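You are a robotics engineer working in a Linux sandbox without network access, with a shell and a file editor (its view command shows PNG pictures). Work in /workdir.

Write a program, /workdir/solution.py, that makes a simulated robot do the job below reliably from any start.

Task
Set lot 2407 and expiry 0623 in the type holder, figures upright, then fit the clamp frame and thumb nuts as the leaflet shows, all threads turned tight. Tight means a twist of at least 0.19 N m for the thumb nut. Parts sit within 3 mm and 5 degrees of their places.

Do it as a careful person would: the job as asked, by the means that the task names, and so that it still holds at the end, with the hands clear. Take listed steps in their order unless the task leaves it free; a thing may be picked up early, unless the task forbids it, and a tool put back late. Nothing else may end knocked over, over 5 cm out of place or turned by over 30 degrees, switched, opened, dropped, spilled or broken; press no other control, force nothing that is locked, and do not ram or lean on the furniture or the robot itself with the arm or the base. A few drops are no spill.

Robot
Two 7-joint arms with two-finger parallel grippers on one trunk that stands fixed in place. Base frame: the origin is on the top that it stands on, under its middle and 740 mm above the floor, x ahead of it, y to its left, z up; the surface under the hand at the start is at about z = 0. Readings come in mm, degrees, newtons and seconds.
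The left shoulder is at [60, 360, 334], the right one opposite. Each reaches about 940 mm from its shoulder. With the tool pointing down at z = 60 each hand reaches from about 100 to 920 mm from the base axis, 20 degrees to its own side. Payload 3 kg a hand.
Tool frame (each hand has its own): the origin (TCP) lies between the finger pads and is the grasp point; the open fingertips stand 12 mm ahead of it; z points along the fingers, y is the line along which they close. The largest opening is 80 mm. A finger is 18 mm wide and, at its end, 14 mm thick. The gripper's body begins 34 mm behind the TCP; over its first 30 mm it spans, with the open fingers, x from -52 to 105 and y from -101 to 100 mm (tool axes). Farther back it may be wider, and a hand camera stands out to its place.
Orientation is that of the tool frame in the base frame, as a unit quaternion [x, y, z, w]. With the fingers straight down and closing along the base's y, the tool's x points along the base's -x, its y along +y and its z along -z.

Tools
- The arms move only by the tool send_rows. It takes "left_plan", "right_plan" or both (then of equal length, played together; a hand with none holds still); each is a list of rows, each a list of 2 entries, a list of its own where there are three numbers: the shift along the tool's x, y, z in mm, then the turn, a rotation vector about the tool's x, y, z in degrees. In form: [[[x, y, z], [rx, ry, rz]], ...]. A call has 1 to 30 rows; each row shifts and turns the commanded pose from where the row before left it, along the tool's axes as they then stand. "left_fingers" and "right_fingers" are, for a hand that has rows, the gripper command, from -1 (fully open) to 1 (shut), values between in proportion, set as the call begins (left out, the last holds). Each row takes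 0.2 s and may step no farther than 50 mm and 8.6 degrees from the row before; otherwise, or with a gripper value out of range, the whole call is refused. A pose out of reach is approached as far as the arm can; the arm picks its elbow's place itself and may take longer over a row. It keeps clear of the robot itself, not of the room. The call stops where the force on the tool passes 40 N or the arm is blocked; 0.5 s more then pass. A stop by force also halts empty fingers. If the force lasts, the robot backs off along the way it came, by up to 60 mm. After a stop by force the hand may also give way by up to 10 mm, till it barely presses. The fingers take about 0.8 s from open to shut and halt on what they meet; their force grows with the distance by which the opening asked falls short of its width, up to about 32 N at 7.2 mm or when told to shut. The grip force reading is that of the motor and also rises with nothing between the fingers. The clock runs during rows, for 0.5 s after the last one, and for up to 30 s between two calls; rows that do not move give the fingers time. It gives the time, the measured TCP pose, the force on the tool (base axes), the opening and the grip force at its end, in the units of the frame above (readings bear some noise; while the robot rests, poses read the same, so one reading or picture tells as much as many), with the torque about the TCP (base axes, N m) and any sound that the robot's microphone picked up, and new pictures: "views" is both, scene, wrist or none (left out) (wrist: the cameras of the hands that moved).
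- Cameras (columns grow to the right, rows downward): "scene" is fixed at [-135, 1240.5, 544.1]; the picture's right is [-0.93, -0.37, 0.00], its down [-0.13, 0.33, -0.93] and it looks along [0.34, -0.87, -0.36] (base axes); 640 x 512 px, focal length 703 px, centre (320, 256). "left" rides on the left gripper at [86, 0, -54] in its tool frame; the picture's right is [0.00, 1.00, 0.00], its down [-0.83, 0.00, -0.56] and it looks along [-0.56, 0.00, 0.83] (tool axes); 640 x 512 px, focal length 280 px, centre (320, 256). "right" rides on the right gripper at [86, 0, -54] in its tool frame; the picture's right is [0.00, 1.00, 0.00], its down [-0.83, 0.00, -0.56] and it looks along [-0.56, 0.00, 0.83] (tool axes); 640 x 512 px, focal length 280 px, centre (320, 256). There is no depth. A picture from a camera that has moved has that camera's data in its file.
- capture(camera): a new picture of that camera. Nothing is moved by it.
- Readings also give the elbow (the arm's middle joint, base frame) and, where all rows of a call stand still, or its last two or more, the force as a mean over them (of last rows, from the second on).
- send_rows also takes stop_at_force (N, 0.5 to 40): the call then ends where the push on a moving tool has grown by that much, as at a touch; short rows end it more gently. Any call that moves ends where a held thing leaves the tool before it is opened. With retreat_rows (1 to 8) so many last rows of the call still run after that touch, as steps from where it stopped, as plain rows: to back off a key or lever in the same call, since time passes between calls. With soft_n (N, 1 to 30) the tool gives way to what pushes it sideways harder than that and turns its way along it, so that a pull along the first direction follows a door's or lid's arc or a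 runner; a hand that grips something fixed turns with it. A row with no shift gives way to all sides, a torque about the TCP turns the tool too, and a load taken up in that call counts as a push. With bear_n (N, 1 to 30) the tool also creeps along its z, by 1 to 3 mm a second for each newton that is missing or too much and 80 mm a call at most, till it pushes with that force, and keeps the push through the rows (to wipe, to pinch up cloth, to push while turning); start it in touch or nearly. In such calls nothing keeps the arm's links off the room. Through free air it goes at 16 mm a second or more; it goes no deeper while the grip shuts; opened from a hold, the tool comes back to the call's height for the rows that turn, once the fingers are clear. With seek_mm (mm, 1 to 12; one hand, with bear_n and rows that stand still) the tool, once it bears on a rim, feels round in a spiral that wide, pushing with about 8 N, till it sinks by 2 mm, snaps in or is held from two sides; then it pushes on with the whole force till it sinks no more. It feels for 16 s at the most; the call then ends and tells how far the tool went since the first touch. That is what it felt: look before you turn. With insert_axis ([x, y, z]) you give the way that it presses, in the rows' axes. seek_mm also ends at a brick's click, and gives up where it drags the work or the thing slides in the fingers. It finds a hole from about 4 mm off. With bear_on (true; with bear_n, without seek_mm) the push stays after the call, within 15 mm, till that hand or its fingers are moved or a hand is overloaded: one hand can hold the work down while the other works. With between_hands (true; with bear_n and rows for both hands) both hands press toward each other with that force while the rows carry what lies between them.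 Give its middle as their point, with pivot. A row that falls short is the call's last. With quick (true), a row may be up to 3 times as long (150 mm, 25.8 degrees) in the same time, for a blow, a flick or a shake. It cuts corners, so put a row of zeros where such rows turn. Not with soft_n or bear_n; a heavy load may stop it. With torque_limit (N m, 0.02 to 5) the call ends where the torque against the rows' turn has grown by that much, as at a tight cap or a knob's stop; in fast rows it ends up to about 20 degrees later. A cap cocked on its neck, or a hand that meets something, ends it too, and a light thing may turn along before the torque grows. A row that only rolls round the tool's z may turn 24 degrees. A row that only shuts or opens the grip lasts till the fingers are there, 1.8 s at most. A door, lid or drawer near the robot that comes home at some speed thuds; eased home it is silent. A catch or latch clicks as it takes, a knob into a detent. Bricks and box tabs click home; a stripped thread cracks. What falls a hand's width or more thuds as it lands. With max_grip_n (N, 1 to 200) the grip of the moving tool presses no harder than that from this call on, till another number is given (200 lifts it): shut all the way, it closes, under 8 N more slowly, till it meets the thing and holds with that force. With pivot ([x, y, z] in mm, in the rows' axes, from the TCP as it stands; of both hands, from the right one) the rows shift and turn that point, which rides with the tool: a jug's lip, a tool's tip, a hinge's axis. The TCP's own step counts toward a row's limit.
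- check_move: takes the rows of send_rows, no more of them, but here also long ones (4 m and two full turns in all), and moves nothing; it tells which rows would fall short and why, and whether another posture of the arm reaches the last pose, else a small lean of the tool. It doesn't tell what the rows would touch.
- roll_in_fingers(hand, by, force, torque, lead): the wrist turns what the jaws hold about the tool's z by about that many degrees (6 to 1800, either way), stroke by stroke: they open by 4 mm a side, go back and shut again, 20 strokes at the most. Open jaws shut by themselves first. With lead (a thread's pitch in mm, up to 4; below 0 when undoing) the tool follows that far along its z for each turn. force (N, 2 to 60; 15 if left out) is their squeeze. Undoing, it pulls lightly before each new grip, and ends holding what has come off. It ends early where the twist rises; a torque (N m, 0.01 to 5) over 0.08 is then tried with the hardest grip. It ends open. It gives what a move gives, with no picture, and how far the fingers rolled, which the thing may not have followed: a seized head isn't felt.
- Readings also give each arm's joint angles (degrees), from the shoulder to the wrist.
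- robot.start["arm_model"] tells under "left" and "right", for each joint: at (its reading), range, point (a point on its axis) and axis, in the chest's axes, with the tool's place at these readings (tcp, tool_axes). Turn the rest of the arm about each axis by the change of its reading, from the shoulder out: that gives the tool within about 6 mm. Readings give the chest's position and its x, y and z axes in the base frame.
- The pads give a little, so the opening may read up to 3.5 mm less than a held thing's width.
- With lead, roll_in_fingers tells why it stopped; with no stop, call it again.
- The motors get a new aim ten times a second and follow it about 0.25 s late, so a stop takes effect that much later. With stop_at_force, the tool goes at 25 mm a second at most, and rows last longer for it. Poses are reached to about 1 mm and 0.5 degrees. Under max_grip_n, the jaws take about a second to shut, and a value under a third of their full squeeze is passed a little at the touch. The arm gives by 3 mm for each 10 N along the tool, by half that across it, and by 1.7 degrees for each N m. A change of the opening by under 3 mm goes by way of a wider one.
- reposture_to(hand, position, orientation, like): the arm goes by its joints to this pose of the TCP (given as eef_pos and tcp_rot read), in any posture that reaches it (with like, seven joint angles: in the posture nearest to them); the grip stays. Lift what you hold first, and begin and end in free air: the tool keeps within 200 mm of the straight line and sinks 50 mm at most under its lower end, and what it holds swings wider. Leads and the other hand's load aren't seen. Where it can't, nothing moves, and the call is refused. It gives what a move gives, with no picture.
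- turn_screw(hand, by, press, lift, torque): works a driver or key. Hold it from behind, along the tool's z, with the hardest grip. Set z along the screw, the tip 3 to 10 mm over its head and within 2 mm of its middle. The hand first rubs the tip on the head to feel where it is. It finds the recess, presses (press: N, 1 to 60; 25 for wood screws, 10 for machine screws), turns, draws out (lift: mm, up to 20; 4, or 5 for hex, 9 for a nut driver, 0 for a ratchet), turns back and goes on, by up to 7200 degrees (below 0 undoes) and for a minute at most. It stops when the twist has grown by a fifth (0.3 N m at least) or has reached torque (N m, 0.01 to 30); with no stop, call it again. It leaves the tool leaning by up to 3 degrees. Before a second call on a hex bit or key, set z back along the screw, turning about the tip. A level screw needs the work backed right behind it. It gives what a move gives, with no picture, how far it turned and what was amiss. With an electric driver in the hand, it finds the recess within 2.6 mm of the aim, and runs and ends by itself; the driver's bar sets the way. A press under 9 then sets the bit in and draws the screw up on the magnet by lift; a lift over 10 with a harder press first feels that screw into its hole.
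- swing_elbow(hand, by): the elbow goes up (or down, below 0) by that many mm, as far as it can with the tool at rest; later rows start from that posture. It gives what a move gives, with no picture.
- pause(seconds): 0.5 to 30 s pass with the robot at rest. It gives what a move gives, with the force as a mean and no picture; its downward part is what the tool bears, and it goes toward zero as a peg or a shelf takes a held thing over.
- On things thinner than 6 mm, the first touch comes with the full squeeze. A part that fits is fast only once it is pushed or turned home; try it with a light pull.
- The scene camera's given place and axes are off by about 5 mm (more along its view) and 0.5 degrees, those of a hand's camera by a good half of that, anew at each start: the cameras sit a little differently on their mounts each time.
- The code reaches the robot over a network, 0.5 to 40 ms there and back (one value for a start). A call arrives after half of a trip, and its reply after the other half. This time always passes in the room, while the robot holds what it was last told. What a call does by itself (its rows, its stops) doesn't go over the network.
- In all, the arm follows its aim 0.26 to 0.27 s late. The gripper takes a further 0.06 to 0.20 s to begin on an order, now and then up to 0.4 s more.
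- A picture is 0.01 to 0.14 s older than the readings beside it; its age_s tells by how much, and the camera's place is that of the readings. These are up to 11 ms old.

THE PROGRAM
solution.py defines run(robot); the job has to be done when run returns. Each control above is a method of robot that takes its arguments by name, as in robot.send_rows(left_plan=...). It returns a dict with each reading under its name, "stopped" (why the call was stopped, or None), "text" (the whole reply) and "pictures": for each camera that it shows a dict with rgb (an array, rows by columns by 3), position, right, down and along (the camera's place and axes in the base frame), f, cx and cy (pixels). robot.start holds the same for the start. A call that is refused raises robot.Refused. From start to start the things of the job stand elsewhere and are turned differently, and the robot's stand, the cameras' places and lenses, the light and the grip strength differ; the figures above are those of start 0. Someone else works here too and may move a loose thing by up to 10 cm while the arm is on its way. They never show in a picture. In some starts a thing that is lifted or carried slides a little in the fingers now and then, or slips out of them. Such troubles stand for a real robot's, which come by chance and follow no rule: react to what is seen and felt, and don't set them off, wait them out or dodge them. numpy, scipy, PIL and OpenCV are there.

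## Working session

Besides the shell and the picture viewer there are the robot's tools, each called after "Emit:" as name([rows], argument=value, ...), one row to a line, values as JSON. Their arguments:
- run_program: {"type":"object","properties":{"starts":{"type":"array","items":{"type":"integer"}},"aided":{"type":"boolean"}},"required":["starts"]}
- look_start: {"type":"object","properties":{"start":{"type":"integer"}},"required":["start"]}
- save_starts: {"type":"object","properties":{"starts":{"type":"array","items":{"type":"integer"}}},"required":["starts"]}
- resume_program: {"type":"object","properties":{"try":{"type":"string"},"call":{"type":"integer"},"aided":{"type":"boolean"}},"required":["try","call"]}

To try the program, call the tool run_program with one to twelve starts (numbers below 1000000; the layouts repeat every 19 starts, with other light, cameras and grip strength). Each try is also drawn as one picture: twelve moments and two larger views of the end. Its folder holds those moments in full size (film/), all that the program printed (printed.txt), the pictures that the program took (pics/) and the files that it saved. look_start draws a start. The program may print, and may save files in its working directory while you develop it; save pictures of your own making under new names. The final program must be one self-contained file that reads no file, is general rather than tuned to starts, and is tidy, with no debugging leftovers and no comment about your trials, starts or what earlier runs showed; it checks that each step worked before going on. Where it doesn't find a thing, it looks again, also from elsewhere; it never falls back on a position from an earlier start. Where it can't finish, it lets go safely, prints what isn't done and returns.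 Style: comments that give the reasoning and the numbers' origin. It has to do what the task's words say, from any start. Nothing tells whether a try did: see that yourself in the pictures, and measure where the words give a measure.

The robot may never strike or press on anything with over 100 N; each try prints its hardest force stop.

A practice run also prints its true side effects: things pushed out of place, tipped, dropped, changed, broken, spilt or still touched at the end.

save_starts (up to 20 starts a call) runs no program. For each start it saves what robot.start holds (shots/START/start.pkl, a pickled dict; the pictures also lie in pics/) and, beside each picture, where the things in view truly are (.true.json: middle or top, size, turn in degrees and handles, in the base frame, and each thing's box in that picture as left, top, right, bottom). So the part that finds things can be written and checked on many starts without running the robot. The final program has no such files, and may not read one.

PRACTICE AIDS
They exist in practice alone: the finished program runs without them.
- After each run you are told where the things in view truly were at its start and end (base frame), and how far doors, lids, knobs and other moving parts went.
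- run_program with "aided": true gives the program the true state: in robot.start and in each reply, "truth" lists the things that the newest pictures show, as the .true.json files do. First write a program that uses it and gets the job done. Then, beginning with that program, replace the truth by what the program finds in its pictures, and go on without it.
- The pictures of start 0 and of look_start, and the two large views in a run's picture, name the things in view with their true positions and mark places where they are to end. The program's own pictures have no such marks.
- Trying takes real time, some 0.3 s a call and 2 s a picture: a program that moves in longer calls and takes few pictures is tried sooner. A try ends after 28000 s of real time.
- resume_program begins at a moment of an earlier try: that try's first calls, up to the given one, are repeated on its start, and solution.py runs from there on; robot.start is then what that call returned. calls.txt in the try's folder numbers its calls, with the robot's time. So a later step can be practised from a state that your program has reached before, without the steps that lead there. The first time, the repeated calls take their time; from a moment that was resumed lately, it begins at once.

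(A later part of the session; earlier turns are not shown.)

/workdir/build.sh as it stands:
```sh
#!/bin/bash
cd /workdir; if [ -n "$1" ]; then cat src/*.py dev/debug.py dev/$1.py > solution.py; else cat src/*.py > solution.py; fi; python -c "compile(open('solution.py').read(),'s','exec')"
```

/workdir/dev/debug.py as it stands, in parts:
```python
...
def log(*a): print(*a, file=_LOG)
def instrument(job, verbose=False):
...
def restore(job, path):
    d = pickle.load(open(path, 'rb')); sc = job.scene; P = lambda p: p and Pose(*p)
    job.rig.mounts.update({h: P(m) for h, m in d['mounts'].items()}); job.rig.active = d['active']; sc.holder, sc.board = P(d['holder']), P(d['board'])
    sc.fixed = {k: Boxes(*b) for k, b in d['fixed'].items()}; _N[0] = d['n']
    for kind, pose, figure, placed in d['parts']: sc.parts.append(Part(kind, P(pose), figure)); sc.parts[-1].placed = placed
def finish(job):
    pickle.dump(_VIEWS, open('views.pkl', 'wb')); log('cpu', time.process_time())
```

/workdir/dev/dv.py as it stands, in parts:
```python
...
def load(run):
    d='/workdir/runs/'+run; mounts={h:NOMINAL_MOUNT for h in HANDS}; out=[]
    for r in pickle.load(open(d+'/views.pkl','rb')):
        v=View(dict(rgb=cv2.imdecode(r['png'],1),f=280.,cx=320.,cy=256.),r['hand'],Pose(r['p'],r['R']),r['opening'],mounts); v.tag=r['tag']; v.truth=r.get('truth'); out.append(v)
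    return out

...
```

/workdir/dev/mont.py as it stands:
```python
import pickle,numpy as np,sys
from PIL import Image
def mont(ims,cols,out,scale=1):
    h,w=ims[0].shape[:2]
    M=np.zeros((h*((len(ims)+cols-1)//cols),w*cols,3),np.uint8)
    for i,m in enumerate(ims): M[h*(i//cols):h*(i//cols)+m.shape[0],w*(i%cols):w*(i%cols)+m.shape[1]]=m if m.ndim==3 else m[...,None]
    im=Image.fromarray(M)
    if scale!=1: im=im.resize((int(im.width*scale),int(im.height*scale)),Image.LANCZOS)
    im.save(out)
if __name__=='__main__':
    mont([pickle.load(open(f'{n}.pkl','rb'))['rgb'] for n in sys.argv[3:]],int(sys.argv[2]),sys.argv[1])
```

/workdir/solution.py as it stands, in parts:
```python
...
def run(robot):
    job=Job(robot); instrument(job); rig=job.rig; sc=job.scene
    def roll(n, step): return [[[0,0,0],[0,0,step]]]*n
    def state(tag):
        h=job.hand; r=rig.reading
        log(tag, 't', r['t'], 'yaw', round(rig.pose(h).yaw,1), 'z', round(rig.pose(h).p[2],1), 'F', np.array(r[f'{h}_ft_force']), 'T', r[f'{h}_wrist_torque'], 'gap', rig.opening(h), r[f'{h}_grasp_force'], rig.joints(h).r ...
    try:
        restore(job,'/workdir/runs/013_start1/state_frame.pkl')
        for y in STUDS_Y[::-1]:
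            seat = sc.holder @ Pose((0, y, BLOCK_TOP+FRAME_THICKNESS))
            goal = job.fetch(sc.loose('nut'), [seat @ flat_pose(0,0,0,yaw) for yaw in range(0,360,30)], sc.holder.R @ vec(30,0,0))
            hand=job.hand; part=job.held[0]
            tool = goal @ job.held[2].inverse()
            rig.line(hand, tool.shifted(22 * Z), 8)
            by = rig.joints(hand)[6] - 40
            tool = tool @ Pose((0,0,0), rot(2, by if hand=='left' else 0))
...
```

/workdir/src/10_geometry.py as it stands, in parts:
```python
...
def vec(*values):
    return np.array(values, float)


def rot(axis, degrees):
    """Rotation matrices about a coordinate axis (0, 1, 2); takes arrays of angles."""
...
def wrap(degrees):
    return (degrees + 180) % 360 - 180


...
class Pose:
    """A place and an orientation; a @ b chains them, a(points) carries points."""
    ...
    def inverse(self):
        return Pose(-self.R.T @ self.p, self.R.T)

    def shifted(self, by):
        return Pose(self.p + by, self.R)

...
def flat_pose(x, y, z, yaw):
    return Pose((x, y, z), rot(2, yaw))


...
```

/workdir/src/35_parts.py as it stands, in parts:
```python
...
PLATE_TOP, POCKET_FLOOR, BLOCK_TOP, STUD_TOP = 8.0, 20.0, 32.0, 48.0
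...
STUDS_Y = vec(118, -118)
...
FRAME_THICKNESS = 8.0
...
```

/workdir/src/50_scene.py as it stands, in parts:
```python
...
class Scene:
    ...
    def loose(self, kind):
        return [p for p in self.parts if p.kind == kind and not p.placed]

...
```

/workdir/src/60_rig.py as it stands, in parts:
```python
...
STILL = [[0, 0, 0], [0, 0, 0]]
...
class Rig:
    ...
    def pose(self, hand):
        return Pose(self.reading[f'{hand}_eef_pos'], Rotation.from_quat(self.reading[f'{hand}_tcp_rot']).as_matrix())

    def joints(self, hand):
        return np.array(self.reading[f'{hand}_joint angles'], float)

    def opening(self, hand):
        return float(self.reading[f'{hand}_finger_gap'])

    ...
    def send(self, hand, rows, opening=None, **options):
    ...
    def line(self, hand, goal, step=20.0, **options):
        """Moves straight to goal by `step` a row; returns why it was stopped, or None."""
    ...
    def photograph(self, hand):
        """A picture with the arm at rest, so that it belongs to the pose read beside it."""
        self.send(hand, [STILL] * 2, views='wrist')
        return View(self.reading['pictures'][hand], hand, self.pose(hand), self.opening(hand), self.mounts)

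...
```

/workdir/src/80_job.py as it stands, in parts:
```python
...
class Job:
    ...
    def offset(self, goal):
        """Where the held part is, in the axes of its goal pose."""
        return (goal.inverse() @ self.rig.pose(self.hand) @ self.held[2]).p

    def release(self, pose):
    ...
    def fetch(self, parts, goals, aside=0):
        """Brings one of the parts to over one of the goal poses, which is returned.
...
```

```bash
cd /workdir && grep -v "^left\|^right\|^chest\|^truth\|   back" runs/016_start1/log.txt | cut -c1-260
```

```text
fit plans [(np.float64(0.7), 'left', array([ 235., -270.,   12.])), (np.float64(0.7), 'left', array([ 193., -186.,   12.]))]
#200 photo 0 left t393.0
confirm nut None 0.96 [0.02 0.42 0.  ] -0.0
gripped 25.0 37.6 [0.19 0.12 0.5 ]
#206 photo 1 left t407.2
in hand 0.65 [0.05 0.12 0.15] [ 0.1  -0.03 -0.  ] 25.0
#210 t414.1 send_rows {'bear_n': 5} p [ 259.7 -167.6   63.8] F [-0.6  0.9  3. ] T [ 0.01  0.   -0.01] gap 25.0 | 
borne [ 0.33 -0.05  7.65]
borne t 414.1 yaw 138.5 z 63.8 F [-0.6  0.9  3. ] T [0.01, 0.0, -0.01] gap 25.0 38.1 [ 42.  32.  26. 122. -26.  31.  46.] None None
stroke 0 168 t 416.4 yaw -29.8 z 63.4 F [ 2.1 -1.   4.3] T [0.04, -0.08, -0.01] gap 25.0 37.7 [  16.   46.   52.  119.  -56.   44. -105.] None None
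stroke 1 336 t 422.8 yaw -29.9 z 61.5 F [-0.2  1.5  2.9] T [0.06, 0.0, 0.02] gap 25.5 37.8 [  17.   46.   52.  119.  -56.   43. -104.] None None
stroke 2 505 t 428.8 yaw -30.3 z 60.3 F [-3.4  0.8  0.8] T [-0.02, -0.02, -0.01] gap 25.6 38.1 [  16.   47.   52.  119.  -56.   44. -105.] None None
stroke 3 673 t 434.7 yaw -30.4 z 60.9 F [-2.   1.7  2.8] T [0.03, 0.02, 0.01] gap 24.7 38.1 [  17.   46.   52.  119.  -56.   44. -105.] None None
stroke 4 841 t 440.9 yaw -29.9 z 60.1 F [-0.7  1.5  3.3] T [0.03, 0.02, 0.0] gap 25.3 37.7 [  17.   46.   52.  119.  -56.   43. -104.] None None
stroke 5 1010 t 447.5 yaw -30.3 z 59.0 F [-0.6  1.5 -0.1] T [-0.02, 0.0, 0.05] gap 25.5 38.6 [  17.   46.   52.  119.  -56.   43. -105.] None None
stroke 6 1178 t 453.5 yaw -30.0 z 59.6 F [-2.8  0.8  2.9] T [0.0, 0.04, -0.02] gap 24.8 37.9 [  17.   46.   52.  119.  -56.   43. -105.] None None
stroke 7 1346 t 460.0 yaw -30.0 z 58.0 F [0.2 0.1 0. ] T [0.02, -0.02, -0.01] gap 25.2 38.4 [  17.   47.   52.  119.  -56.   43. -105.] None None
stroke 8 1514 t 465.8 yaw -30.2 z 57.9 F [ 0.9 -1.6  3.3] T [-0.07, 0.07, -0.01] gap 25.6 37.7 [  17.   47.   52.  119.  -57.   43. -105.] None None
stroke 9 1682 t 471.7 yaw -30.1 z 57.6 F [-6.   0.6  0.8] T [0.01, -0.06, -0.06] gap 24.8 38.2 [  17.   47.   52.  119.  -57.   43. -104.] None None
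stroke 10 1851 t 477.9 yaw -30.4 z 56.6 F [-4.8  1.4  0. ] T [-0.06, 0.1, 0.0] gap 25.7 37.8 [  17.   47.   51.  119.  -57.   43. -105.] None None
stroke 11 2019 t 488.6 yaw -30.0 z 57.1 F [-3.2  3.3  6. ] T [0.0, 0.05, 0.01] gap 25.7 37.8 [  17.   47.   52.  119.  -57.   43. -104.] None None
#247 t498.7 send_rows {'torque_limit': 0.08, 'left_fingers': 1.0} p [ 260.3 -167.9   55.3] F [ 0.6  1.1 -0.9] T [-0.02  0.   -0.09] gap 24.7 | stopped in row 28 (left hand): the torque grew by the amount asked; C=M
stroke 12 2164 t 498.7 yaw -6.8 z 55.3 F [ 0.6  1.1 -0.9] T [-0.02, 0.0, -0.09] gap 24.7 38.2 [ 20.  45.  48. 119. -54.  41. -83.] stopped in row 28 (left hand): the torque grew by the amount asked; the commanded pose is now the measured one None
t: 498.7
stopped in row 28 (left hand): the torque grew by the amount asked; the commanded pose is now the measured one
fine 0 t 500.2 yaw -9.3 z 55.3 F [ 0.5  0.2 -0.2] T [-0.01, 0.02, 0.05] gap 24.7 38.0 [ 19.  45.  49. 119. -54.  41. -85.] None None
fine 1 t 501.8 yaw -12.5 z 55.3 F [-0.7 -0.4  0.3] T [-0.01, -0.03, 0.0] gap 24.7 38.0 [ 19.  45.  49. 119. -54.  42. -88.] None None
fine 2 t 503.3 yaw -15.5 z 55.3 F [ 2.8 -1.1  0. ] T [-0.04, 0.03, 0.09] gap 24.7 37.8 [ 19.  46.  49. 119. -55.  42. -91.] None None
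fine 3 t 504.9 yaw -18.5 z 55.3 F [0.8 2.1 1.4] T [0.01, 0.03, 0.08] gap 24.7 37.9 [ 18.  46.  50. 119. -55.  42. -94.] None None
fine 4 t 506.4 yaw -21.4 z 55.3 F [1.1 2.5 1.8] T [-0.09, 0.12, 0.17] gap 24.7 38.1 [ 18.  46.  50. 119. -56.  42. -96.] None None
fine 5 t 508.8 yaw -24.5 z 55.4 F [-0.4 -1.9 -1.7] T [0.16, -0.14, -0.02] gap 24.7 37.7 [ 18.  46.  50. 119. -56.  42. -99.] None None
fine 6 t 510.3 yaw -27.4 z 55.4 F [-1.3 -3.   1.3] T [0.14, -0.15, 0.06] gap 24.7 38.0 [  18.   47.   51.  119.  -56.   43. -102.] None None
fine 7 t 511.9 yaw -30.4 z 55.5 F [ 0.2  1.2 -0.6] T [-0.04, 0.13, 0.16] gap 24.7 37.8 [  17.   47.   51.  119.  -57.   43. -105.] None None
fine 8 t 513.4 yaw -38.2 z 55.4 F [-0.8 -1.9  0.3] T [0.17, -0.2, 0.17] gap 24.7 37.9 [  16.   48.   52.  119.  -58.   44. -112.] None None
fine 9 t 515.0 yaw -46.1 z 55.5 F [-0.2 -0.9  0.2] T [-0.1, 0.03, 0.25] gap 24.8 37.7 [  16.   48.   53.  119.  -59.   44. -120.] None None
fine 10 t 517.3 yaw -54.5 z 55.7 F [ 1.  -2.7  3. ] T [0.12, -0.11, 0.02] gap 25.4 38.5 [  15.   49.   54.  119.  -60.   45. -127.] None None
fine 11 t 518.8 yaw -62.3 z 55.8 F [-1.  -0.2  2.6] T [0.07, -0.07, 0.03] gap 25.5 37.9 [  14.   50.   54.  119.  -61.   46. -135.] None None
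fine 12 t 520.4 yaw -70.9 z 55.6 F [-3.7 -1.1  1.4] T [0.15, -0.22, -0.11] gap 25.3 37.9 [  14.   51.   55.  118.  -62.   46. -143.] None None
fine 13 t 521.9 yaw -78.4 z 55.6 F [-1.3  2.   1.1] T [-0.06, 0.13, 0.2] gap 24.8 38.0 [  12.   52.   57.  118.  -63.   48. -150.] None None
wait t 524.5 yaw -78.6 z 55.6 F [-1.9  1.8  1.8] T [0.1, -0.09, -0.09] gap 24.8 37.8 [  12.   52.   57.  118.  -63.   48. -150.] None None
#265 photo 2 left t528.5
fit plans [(np.float64(0.8), 'left', array([ 235., -270.,   12.]))]
#269 photo 3 left t538.7
confirm nut None 0.62 [ 0.21  0.1  -0.  ] 0.0
gripped 25.7 37.8 [-1.02 -0.62 -0.2 ]
#276 photo 4 left t553.2
in hand 0.61 [-0.    0.14 -0.16] [ 0.12 -0.33  0.  ] 25.7
#280 t559.4 send_rows {'bear_n': 5} p [259.8  68.2  63.1] F [-1.8 -1.9  3.6] T [-0.03  0.09  0.02] gap 25.5 | 
borne [0.92 0.08 6.56]
borne t 559.4 yaw 160.4 z 63.1 F [-1.8 -1.9  3.6] T [-0.03, 0.09, 0.02] gap 25.5 38.3 [ 33.   8.  18. 163. -14.  10.  46.] None None
stroke 0 168 t 561.8 yaw -7.6 z 62.5 F [ 2.1 -1.2  6.8] T [0.02, -0.06, -0.02] gap 25.5 38.6 [  -3.   14.   47.  160.  -44.   14. -100.] None None
stroke 1 336 t 568.0 yaw -8.0 z 60.8 F [ 6.1 -2.1  0.1] T [-0.03, -0.09, -0.02] gap 25.5 38.0 [  -1.   14.   46.  160.  -45.   14. -100.] None None
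stroke 2 504 t 574.5 yaw -8.1 z 61.1 F [ 5.8 -2.4  0.3] T [0.0, -0.12, -0.01] gap 24.6 38.1 [  -0.   14.   45.  160.  -44.   14. -101.] None None
stroke 3 673 t 581.4 yaw -7.9 z 59.9 F [ 2.7 -2.6  1.8] T [0.02, -0.11, -0.01] gap 25.3 37.9 [  -0.   14.   45.  160.  -44.   14. -100.] None None
stroke 4 841 t 587.6 yaw -8.3 z 59.3 F [5.4 1.4 5.1] T [0.01, -0.09, 0.03] gap 25.5 38.1 [   0.   14.   45.  160.  -44.   14. -101.] None None
stroke 5 1009 t 594.1 yaw -8.0 z 59.1 F [ 4.6 -2.8  0.7] T [0.08, -0.1, 0.01] gap 24.7 37.8 [   1.   14.   44.  160.  -45.   14. -100.] None None
stroke 6 1177 t 600.5 yaw -8.3 z 57.9 F [ 6.3 -3.8 -0.2] T [0.04, -0.06, -0.04] gap 25.4 37.4 [   1.   14.   43.  160.  -45.   14. -100.] None None
stroke 7 1346 t 606.8 yaw -8.1 z 58.3 F [2.5 0.  4.3] T [-0.01, -0.05, 0.0] gap 25.5 37.7 [   1.   14.   44.  160.  -44.   14. -101.] None None
stroke 8 1514 t 613.5 yaw -8.3 z 57.4 F [ 6.  -0.2  2.3] T [0.0, -0.11, -0.02] gap 24.7 37.7 [   2.   15.   43.  160.  -46.   14. -100.] None None
stroke 9 1683 t 620.1 yaw -8.3 z 56.1 F [ 4.8 -0.9 -0.7] T [0.08, -0.08, 0.02] gap 25.5 37.6 [  2.  15.  43. 159. -47.  14. -99.] None None
stroke 10 1851 t 626.5 yaw -8.1 z 56.2 F [ 4.3 -3.4  2.3] T [0.03, -0.1, 0.0] gap 25.7 38.0 [  2.  15.  43. 159. -47.  14. -99.] None None
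stroke 11 2020 t 637.2 yaw -8.1 z 55.8 F [ 2.9 -2.3  0.4] T [0.05, -0.04, -0.02] gap 24.6 38.1 [  2.  15.  43. 159. -46.  14. -99.] None None
#317 t647.1 send_rows {'torque_limit': 0.08, 'left_fingers': 1.0} p [260.6  68.1  55.8] F [-0.1 -0.1  0. ] T [-0.02  0.01 -0.04] gap 25.4 | stopped in row 27 (left hand): the torque grew by the amount asked; C=M
stroke 12 2164 t 647.1 yaw 15.9 z 55.8 F [-0.1 -0.1  0. ] T [-0.02, 0.01, -0.04] gap 25.4 38.3 [  7.  14.  38. 160. -42.  13. -78.] stopped in row 27 (left hand): the torque grew by the amount asked; the commanded pose is now the measured one None
t: 647.1
stopped in row 27 (left hand): the torque grew by the amount asked; the commanded pose is now the measured one
fine 0 t 648.7 yaw 13.2 z 55.8 F [ 0.1  0.3 -0.3] T [0.05, 0.01, 0.04] gap 25.4 38.3 [  6.  14.  39. 160. -43.  13. -80.] None None
fine 1 t 650.2 yaw 10.1 z 55.8 F [ 0.9 -0.7  0.4] T [0.0, -0.01, 0.01] gap 25.4 38.5 [  6.  14.  39. 160. -43.  13. -83.] None None
fine 2 t 651.8 yaw 7.0 z 55.8 F [1.5 0.3 0.5] T [-0.06, 0.01, 0.07] gap 25.4 38.1 [  5.  14.  40. 160. -44.  13. -86.] None None
fine 3 t 653.3 yaw 4.4 z 55.8 F [0.9 0.1 0. ] T [-0.21, -0.06, 0.04] gap 25.4 38.0 [  5.  14.  40. 160. -45.  13. -88.] None None
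fine 4 t 654.9 yaw 1.0 z 55.8 F [ 1.  -0.5 -0.4] T [-0.17, -0.04, 0.14] gap 25.4 37.8 [  4.  14.  40. 160. -46.  13. -90.] None None
fine 5 t 656.4 yaw -1.7 z 55.8 F [-0.9  2.9  0.5] T [-0.01, 0.02, 0.22] gap 25.4 38.1 [  3.  15.  41. 160. -46.  13. -94.] None None
fine 6 t 658.0 yaw -4.7 z 55.8 F [-0.3  3.3 -0.1] T [-0.31, 0.03, 0.13] gap 25.4 38.4 [  2.  15.  42. 160. -46.  14. -96.] None None
fine 7 t 659.5 yaw -7.7 z 55.8 F [ 0.6 -0.9  0.5] T [-0.23, 0.05, 0.23] gap 25.4 37.4 [  2.  15.  42. 159. -47.  14. -99.] None None
fine 8 t 661.0 yaw -15.9 z 55.8 F [-1.4 -0.3  3.4] T [0.18, -0.02, 0.03] gap 25.6 38.5 [   0.   16.   44.  159.  -48.   14. -106.] None None
fine 9 t 662.6 yaw -23.9 z 55.9 F [1.7 0.8 0. ] T [-0.15, 0.03, -0.14] gap 25.6 38.6 [  -1.   16.   45.  159.  -50.   15. -112.] None None
fine 10 t 664.1 yaw -32.4 z 55.9 F [-1.   0.3 -0.2] T [-0.02, 0.02, -0.03] gap 24.9 38.0 [  -3.   17.   46.  159.  -52.   15. -120.] None None
fine 11 t 665.7 yaw -39.4 z 55.5 F [ 0.1 -0.8 -0.2] T [0.11, -0.22, 0.05] gap 24.5 38.1 [  -4.   17.   47.  159.  -53.   16. -126.] None None
fine 12 t 667.2 yaw -47.6 z 55.5 F [-2.7 -0.2  0.4] T [0.01, 0.02, 0.24] gap 24.7 38.1 [  -6.   18.   49.  158.  -54.   17. -133.] None None
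fine 13 t 668.8 yaw -55.7 z 55.5 F [-3.8 -0.3  0. ] T [0.15, -0.14, 0.12] gap 25.7 37.8 [  -8.   19.   50.  158.  -55.   18. -140.] None None
wait t 671.3 yaw -55.8 z 55.5 F [-3.  -0.1  0.2] T [-0.1, 0.01, 0.22] gap 25.7 37.9 [  -8.   19.   50.  158.  -55.   18. -141.] None None
#335 photo 5 left t675.4
cpu 14.083414483
```

```bash
cd /workdir/dev && python - <<'EOF'
from dv import *
for run in ('015_start1','016_start1'):
    V=load(run)
    for i,v in enumerate(V):
        print(run,i,v.tag,round(v.tool.yaw,1),[(t['centre'],t['yaw']) for t in (v.truth or []) if 'nut' in t['name']])
print([t for t in V[1].truth if 'nut' in t['name']])
EOF
```

```text
015_start1 0 200 -179.8 [([235.0, -270.0, 9.0], -27.0), ([193.0, -185.0, 9.0], -150.0)]
015_start1 1 204 -90.1 [([235.0, -270.0, 9.0], -27.0), ([193.0, -185.0, 9.0], -150.0)]
015_start1 2 209 30.1 [([235.0, -270.0, 9.0], -27.0), ([193.0, -185.0, 9.0], -150.0)]
015_start1 3 215 119.8 [([235.0, -270.0, 9.0], -27.0), ([290.0, -168.0, 82.0], -60.0)]
015_start1 4 220 -120.4 [([235.0, -270.0, 9.0], -27.0), ([260.0, -168.0, 52.0], -120.0)]
015_start1 5 222 -121.1 [([235.0, -270.0, 9.0], -27.0), ([260.0, -168.0, 50.0], 59.0)]
015_start1 6 224 26.4 [([235.0, -270.0, 9.0], -27.0), ([260.0, -168.0, 49.0], -82.0)]
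015_start1 7 226 -48.5 [([235.0, -270.0, 9.0], -27.0), ([260.0, -168.0, 49.0], -85.0)]
015_start1 8 228 -55.2 [([235.0, -270.0, 9.0], -27.0), ([260.0, -168.0, 49.0], -88.0)]
015_start1 9 231 -55.2 [([235.0, -270.0, 9.0], -27.0), ([260.0, -168.0, 49.0], -88.0)]
015_start1 10 234 30.1 [([235.0, -270.0, 9.0], -27.0), ([260.0, -168.0, 49.0], -88.0)]
015_start1 11 241 179.8 [([290.0, 68.0, 81.0], 107.0), ([260.0, -168.0, 49.0], -88.0)]
015_start1 12 246 -111.2 [([260.0, 68.0, 52.0], -3.0), ([260.0, -168.0, 49.0], -88.0)]
015_start1 13 248 -111.8 [([260.0, 68.0, 49.0], 176.0), ([260.0, -168.0, 49.0], -88.0)]
015_start1 14 250 -112.0 [([260.0, 68.0, 49.0], 80.0), ([260.0, -168.0, 49.0], -88.0)]
015_start1 15 252 39.6 [([260.0, 68.0, 49.0], 79.0), ([260.0, -168.0, 49.0], -87.0)]
015_start1 16 254 -68.1 [([260.0, 68.0, 49.0], 79.0), ([260.0, -168.0, 49.0], -87.0)]
015_start1 17 257 -68.1 [([260.0, 68.0, 49.0], 79.0), ([260.0, -168.0, 49.0], -87.0)]
015_start1 18 260 179.9 [([260.0, 68.0, 49.0], 79.0), ([260.0, -168.0, 49.0], -87.0)]
015_start1 19 263 -90.3 [([260.0, 68.0, 49.0], 79.0), ([260.0, -168.0, 49.0], -87.0)]
016_start1 0 200 29.9 [([235.0, -270.0, 9.0], -27.0), ([193.0, -185.0, 9.0], -150.0)]
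016_start1 1 206 179.9 [([235.0, -270.0, 9.0], -27.0), ([291.0, -168.0, 81.0], 0.0)]
016_start1 2 265 -78.6 [([235.0, -270.0, 9.0], -27.0), ([260.0, -168.0, 49.0], -79.0)]
016_start1 3 269 30.0 [([235.0, -270.0, 9.0], -27.0), ([260.0, -168.0, 49.0], -79.0)]
016_start1 4 276 -179.8 [([291.0, 68.0, 81.0], 123.0), ([260.0, -168.0, 49.0], -79.0)]
016_start1 5 335 -56.1 [([260.0, 68.0, 49.0], 64.0), ([260.0, -168.0, 49.0], -79.0)]
[{'name': 'thumb nut', 'centre': [235.0, -270.0, 9.0], 'size': [26.0, 25.0, 18.0], 'yaw': -27.0, 'tilt': 0, 'foot_top_z': [0.0, 18.0]}, {'name': 'thumb nut', 'centre': [291.0, -168.0, 81.0], 'size': [26.0, 25.0, 18.0], 'yaw': 0.0, 'tilt': 0, 'foot_top_z': [71.0, 90.0]}]
```

```bash
cd /workdir && cat > dev/exp3.py <<'EOF'
def run(robot):
    job=Job(robot); instrument(job); rig=job.rig; sc=job.scene
    def roll(n, step): return [[[0,0,0],[0,0,step]]]*n
    def nut_yaw(y):
        rig.send(job.hand, [STILL], views='wrist')
        return [t['yaw'] for t in rig.reading['truth'] if 'nut' in t['name'] and abs(t['centre'][1]-y)<10 and abs(t['centre'][0]-260)<10][0]
    def torques(n):
        out=[]
        for k in range(n):
            rig.send(job.hand,[STILL]); out.append(rig.reading[f'{job.hand}_wrist_torque'][2])
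        return out
    try:
        restore(job,'/workdir/runs/013_start1/state_frame.pkl')
        for y in STUDS_Y[::-1]:
            seat = sc.holder @ Pose((0, y, BLOCK_TOP+FRAME_THICKNESS))
            goal = job.fetch(sc.loose('nut'), [seat @ flat_pose(0,0,0,yaw) for yaw in range(0,360,30)], sc.holder.R @ vec(30,0,0))
            hand=job.hand; part=job.held[0]
            tool = goal @ job.held[2].inverse()
            rig.line(hand, tool.shifted(22 * Z), 8)
            by = rig.joints(hand)[6] - 70
            tool = tool @ Pose((0,0,0), rot(2, by if hand=='left' else 0))
            tool = Pose((*goal.p[:2], tool.p[2]), tool.R)
            for height in (22, 11):
                rig.line(hand, tool.shifted(height * Z), 8)
            rig.send(hand, [STILL] * 10, bear_n=5)
            n0 = nut_yaw(goal.p[1]); log('borne', job.offset(goal), n0)
            z = rig.pose(hand).p[2]; turned = 0
            def stroke(rows, **o):
                nonlocal turned
                y0 = rig.pose(hand).yaw
                rig.send(hand, [STILL] + rows, 0, **o)
                turned += (y0 - rig.pose(hand).yaw + 20) % 360 - 20
            def back():
                b = (tool.yaw - rig.pose(hand).yaw + 20) % 360 - 20
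                n = max(1,int(np.ceil(abs(b)/23)))
                rig.send(hand, [STILL] + roll(n, -b/n), 35)
                rig.line(hand, Pose((*tool.p[:2], z - min(turned,2160)/360 - 0.5), tool.R), 5)
            def report(tag, n=0):
                T0 = rig.reading[f'{hand}_wrist_torque'][2]; st = rig.reading['stopped']; snd=[l for l in rig.reading['text'].split('\n') if 'sound' in l or 'crack' in l]
                T = torques(n)
                log(tag, 'tool', round(turned-2160,1), 'nut', wrap(n0 - nut_yaw(goal.p[1])), 'T0', T0, 'T', np.array(T), np.mean(T) if T else '', 'gap', rig.opening(hand), st, snd)
            for i in range(9):
                stroke(roll(10,23.7)); back()
            report('before')
            if y < 0:
                stroke(roll(5,4))
                for k in range(14):
                    y0 = rig.pose(hand).yaw; rig.send(hand, roll(2,2)); turned += wrap(y0 - rig.pose(hand).yaw); report('step', 6)
                for k in range(3):
                    back(); stroke(roll(8,6)); report('slow', 3)
                for k in range(3):
                    back(); stroke(roll(4,24)); report('fast', 3)
            else:
                for lim in (0.2, 0.2, 0.25, 0.25, 0.3, 0.3, 0.4, 0.4):
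                    stroke(roll(8,12), torque_limit=lim); report(f'lim {lim}', 3); back()
                for k in range(3):
                    stroke(roll(8,24)); report('fast', 3); back()
            job.release(goal); job.photograph(); part.placed=True
    except Exception: log(traceback.format_exc())
    finish(job)
EOF
./build.sh exp3
```

```text
(no output)
```

Emit:
resume_program(try="013_start1", call=197, aided=true)

```text
start 1: the program ran to its end; ended at 801 s after 323 calls; force stops 2, the hardest at 40 N; side effects: none; picture: runs/017_start1/film.png
truly, at the start (base frame, mm): figure two type middle [305.0, -134.0, 14.0], turned -25.0 degrees; figure four type middle [269.0, 295.0, 14.0], turned 26.0 degrees; figure zero type middle [467.0, 305.0, 14.0], turned -146.0 degrees; figure seven type middle [456.0, -66.0, 14.0], turned 83.0 degrees; figure zero type middle [467.0, 186.0, 14.0], turned -168.0 degrees; figure six type middle [322.0, -30.0, 14.0], turned 10.0 degrees; figure two type middle [401.0, -36.0, 14.0], turned 144.0 degrees; figure three type middle [369.0, -168.0, 14.0], turned 25.0 degrees; blue clamp frame middle [423.0, -334.0, 18.0], turned -85.0 degrees; thumb nut middle [235.0, -270.0, 9.0], turned -27.0 degrees; thumb nut middle [193.0, -185.0, 9.0], turned -150.0 degrees; code leaflet middle [606.0, -64.0, 133.0], turned -94.0 degrees; figure one type middle [390.0, 241.0, 22.0], turned -90.0 degrees; type board middle [365.0, 225.0, 7.0], turned -90.0 degrees; figure eight type middle [340.0, 145.0, 22.0], turned -90.0 degrees; figure five type middle [340.0, 241.0, 22.0], turned -90.0 degrees
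truly, at the end (base frame, mm): figure two type middle [260.0, -104.0, 34.0], turned -90.0 degrees; figure four type middle [324.0, 30.0, 7.0], turned -125.0 degrees; figure zero type middle [260.0, -65.0, 34.0], turned -90.0 degrees; figure seven type middle [260.0, -35.0, 34.0], turned -90.0 degrees; figure zero type middle [260.0, -16.0, 34.0], turned -90.0 degrees; figure six type middle [260.0, -84.0, 34.0], turned -90.0 degrees; figure two type middle [260.0, 23.0, 34.0], turned -90.0 degrees; figure three type middle [260.0, -123.0, 34.0], turned -90.0 degrees; blue clamp frame middle [261.0, -50.0, 36.0], turned 90.0 degrees; thumb nut middle [260.0, 68.0, 49.0], turned 90.0 degrees; thumb nut middle [260.0, -168.0, 49.0], turned -55.0 degrees; figure eight type middle [340.0, 145.0, 22.0], turned -90.0 degrees; figure five type middle [340.0, 241.0, 22.0], turned -90.0 degrees; type board middle [365.0, 225.0, 7.0], turned -90.0 degrees; figure one type middle [390.0, 241.0, 22.0], turned -90.0 degrees; code leaflet middle [606.0, -64.0, 133.0], turned -94.0 degrees
```

```bash
cd /workdir && grep -v "^#" runs/017_start1/log.txt | cut -c1-200
```

```text
fit plans [(np.float64(0.7), 'left', array([ 235., -270.,   12.])), (np.float64(0.7), 'left', array([ 193., -186.,   12.]))]
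confirm nut None 0.96 [0.   0.34 0.  ] -0.0
gripped 25.0 38.5 [-0.15 -0.05 -0.  ]
in hand 0.62 [ 0.17  0.13 -0.02] [ 0.09 -0.11  0.  ] 25.0
borne [0.58 0.23 6.62] -12.0
before tool -24.0 nut -50.0 T0 0.04 T []  gap 34.8 None []
step tool -0.2 nut -26.0 T0 0.03 T [ 0.03 -0.01  0.03  0.04  0.01 -0.02] 0.01333333333333333 gap 25.3 None []
step tool 3.9 nut -22.0 T0 -0.01 T [-0.04  0.02  0.01 -0.05  0.01 -0.01] -0.01 gap 25.3 None []
step tool 7.8 nut -18.0 T0 0.01 T [ 0.    0.   -0.01  0.03  0.07  0.03] 0.02 gap 25.3 None []
step tool 12.0 nut -14.0 T0 -0.03 T [ 0.    0.01 -0.03 -0.04 -0.01 -0.02] -0.015 gap 25.3 None []
step tool 16.3 nut -9.0 T0 -0.02 T [-0.01 -0.02  0.   -0.03 -0.05 -0.01] -0.02 gap 25.3 None []
step tool 20.3 nut -5.0 T0 0.04 T [-0.02 -0.01 -0.01  0.03  0.03  0.01] 0.005 gap 25.3 None []
step tool 24.0 nut -2.0 T0 0.05 T [ 0.03  0.07  0.06  0.04  0.03 -0.01] 0.03666666666666667 gap 25.3 None []
step tool 28.0 nut 2.0 T0 0.06 T [0.06 0.04 0.06 0.06 0.05 0.04] 0.051666666666666666 gap 25.3 None []
step tool 32.1 nut 6.0 T0 0.11 T [0.07 0.06 0.05 0.03 0.05 0.04] 0.049999999999999996 gap 25.3 None []
step tool 36.1 nut 10.0 T0 0.08 T [0.07 0.04 0.03 0.03 0.06 0.05] 0.04666666666666667 gap 25.3 None []
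step tool 40.0 nut 14.0 T0 0.13 T [0.1  0.05 0.15 0.07 0.04 0.09] 0.08333333333333333 gap 25.3 None []
step tool 43.6 nut 18.0 T0 0.21 T [0.12 0.05 0.09 0.1  0.04 0.06] 0.07666666666666666 gap 25.3 None []
step tool 47.2 nut 22.0 T0 0.29 T [0.14 0.16 0.1  0.02 0.05 0.08] 0.09166666666666667 gap 25.3 None []
step tool 50.9 nut 22.0 T0 0.25 T [0.08 0.13 0.13 0.17 0.11 0.13] 0.125 gap 25.4 None []
slow tool 98.4 nut 38.0 T0 0.23 T [0.16 0.22 0.15] 0.17666666666666667 gap 25.4 None []
slow tool 146.1 nut 39.0 T0 0.3 T [0.33 0.06 0.29] 0.22666666666666666 gap 25.3 None []
slow tool 193.8 nut 39.0 T0 0.39 T [0.34 0.12 0.19] 0.21666666666666667 gap 25.4 None []
fast tool 290.3 nut 42.0 T0 0.13 T [0.   0.06 0.13] 0.06333333333333334 gap 25.6 None []
fast tool 308.8 nut 42.0 T0 0.31 T [0.16 0.22 0.19] 0.19000000000000003 gap 25.4 stopped in row 4 (left hand): the force on the tool passed its limit at 40 N (the readings are from after the stop); th
fast tool 405.0 nut 43.0 T0 0.0 T [-0.07 -0.12 -0.02] -0.06999999999999999 gap 25.6 None []
fit plans [(np.float64(0.7), 'left', array([ 235., -270.,   12.]))]
confirm nut None 0.58 [ 0.04  0.05 -0.  ] 0.0
gripped 25.3 37.3 [-0.09  0.1  -0.4 ]
in hand 0.62 [-0.    0.13  0.22] [ 0.1   0.45 -0.  ] 25.3
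borne [-0.26 -0.12  6.18] 132.0
before tool -23.7 nut -49.0 T0 0.02 T []  gap 34.4 None []
lim 0.2 tool 52.6 nut 19.0 T0 -0.03 T [-0.03 -0.02 -0.12] -0.056666666666666664 gap 24.8 stopped in row 9 (left hand): the torque grew by the amount asked; the commanded pose is now the measured one [
lim 0.2 tool 60.3 nut 22.0 T0 -0.07 T [-0.05 -0.01  0.01] -0.016666666666666666 gap 24.5 stopped in row 4 (left hand): the torque grew by the amount asked; the commanded pose is now the measured one [
lim 0.25 tool 73.1 nut 28.0 T0 -0.04 T [-0.09 -0.05 -0.05] -0.06333333333333334 gap 24.5 stopped in row 4 (left hand): the torque grew by the amount asked; the commanded pose is now the measured one [
lim 0.25 tool 90.5 nut 32.0 T0 -0.18 T [-0.16 -0.01 -0.07] -0.08 gap 24.6 stopped in row 4 (left hand): the torque grew by the amount asked; the commanded pose is now the measured one []
lim 0.3 tool 112.1 nut 36.0 T0 -0.06 T [-0.04 -0.05 -0.01] -0.03333333333333333 gap 24.8 stopped in row 4 (left hand): the torque grew by the amount asked; the commanded pose is now the measured one [
lim 0.3 tool 133.4 nut 36.0 T0 -0.14 T [-0.1  -0.03 -0.03] -0.05333333333333334 gap 24.6 stopped in row 4 (left hand): the torque grew by the amount asked; the commanded pose is now the measured one [
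lim 0.4 tool 157.5 nut 37.0 T0 0.15 T [0.28 0.26 0.05] 0.19666666666666668 gap 24.7 stopped in row 4 (left hand): the torque grew by the amount asked; the commanded pose is now the measured one []
lim 0.4 tool 180.8 nut 38.0 T0 0.26 T [0.15 0.21 0.13] 0.16333333333333333 gap 24.6 stopped in row 5 (left hand): the torque grew by the amount asked; the commanded pose is now the measured one []
fast tool 225.6 nut 38.0 T0 0.08 T [ 0.12  0.05 -0.16] 0.003333333333333327 gap 25.5 stopped in row 5 (left hand): the force on the tool passed its limit at 40 N (the readings are from after the stop)
fast tool 418.0 nut 39.0 T0 -0.11 T [-0.14 -0.13 -0.15] -0.14 gap 25.2 None []
fast tool 610.0 nut 42.0 T0 0.03 T [-0.06  0.03 -0.06] -0.03 gap 25.6 None []
cpu 14.226043154
```

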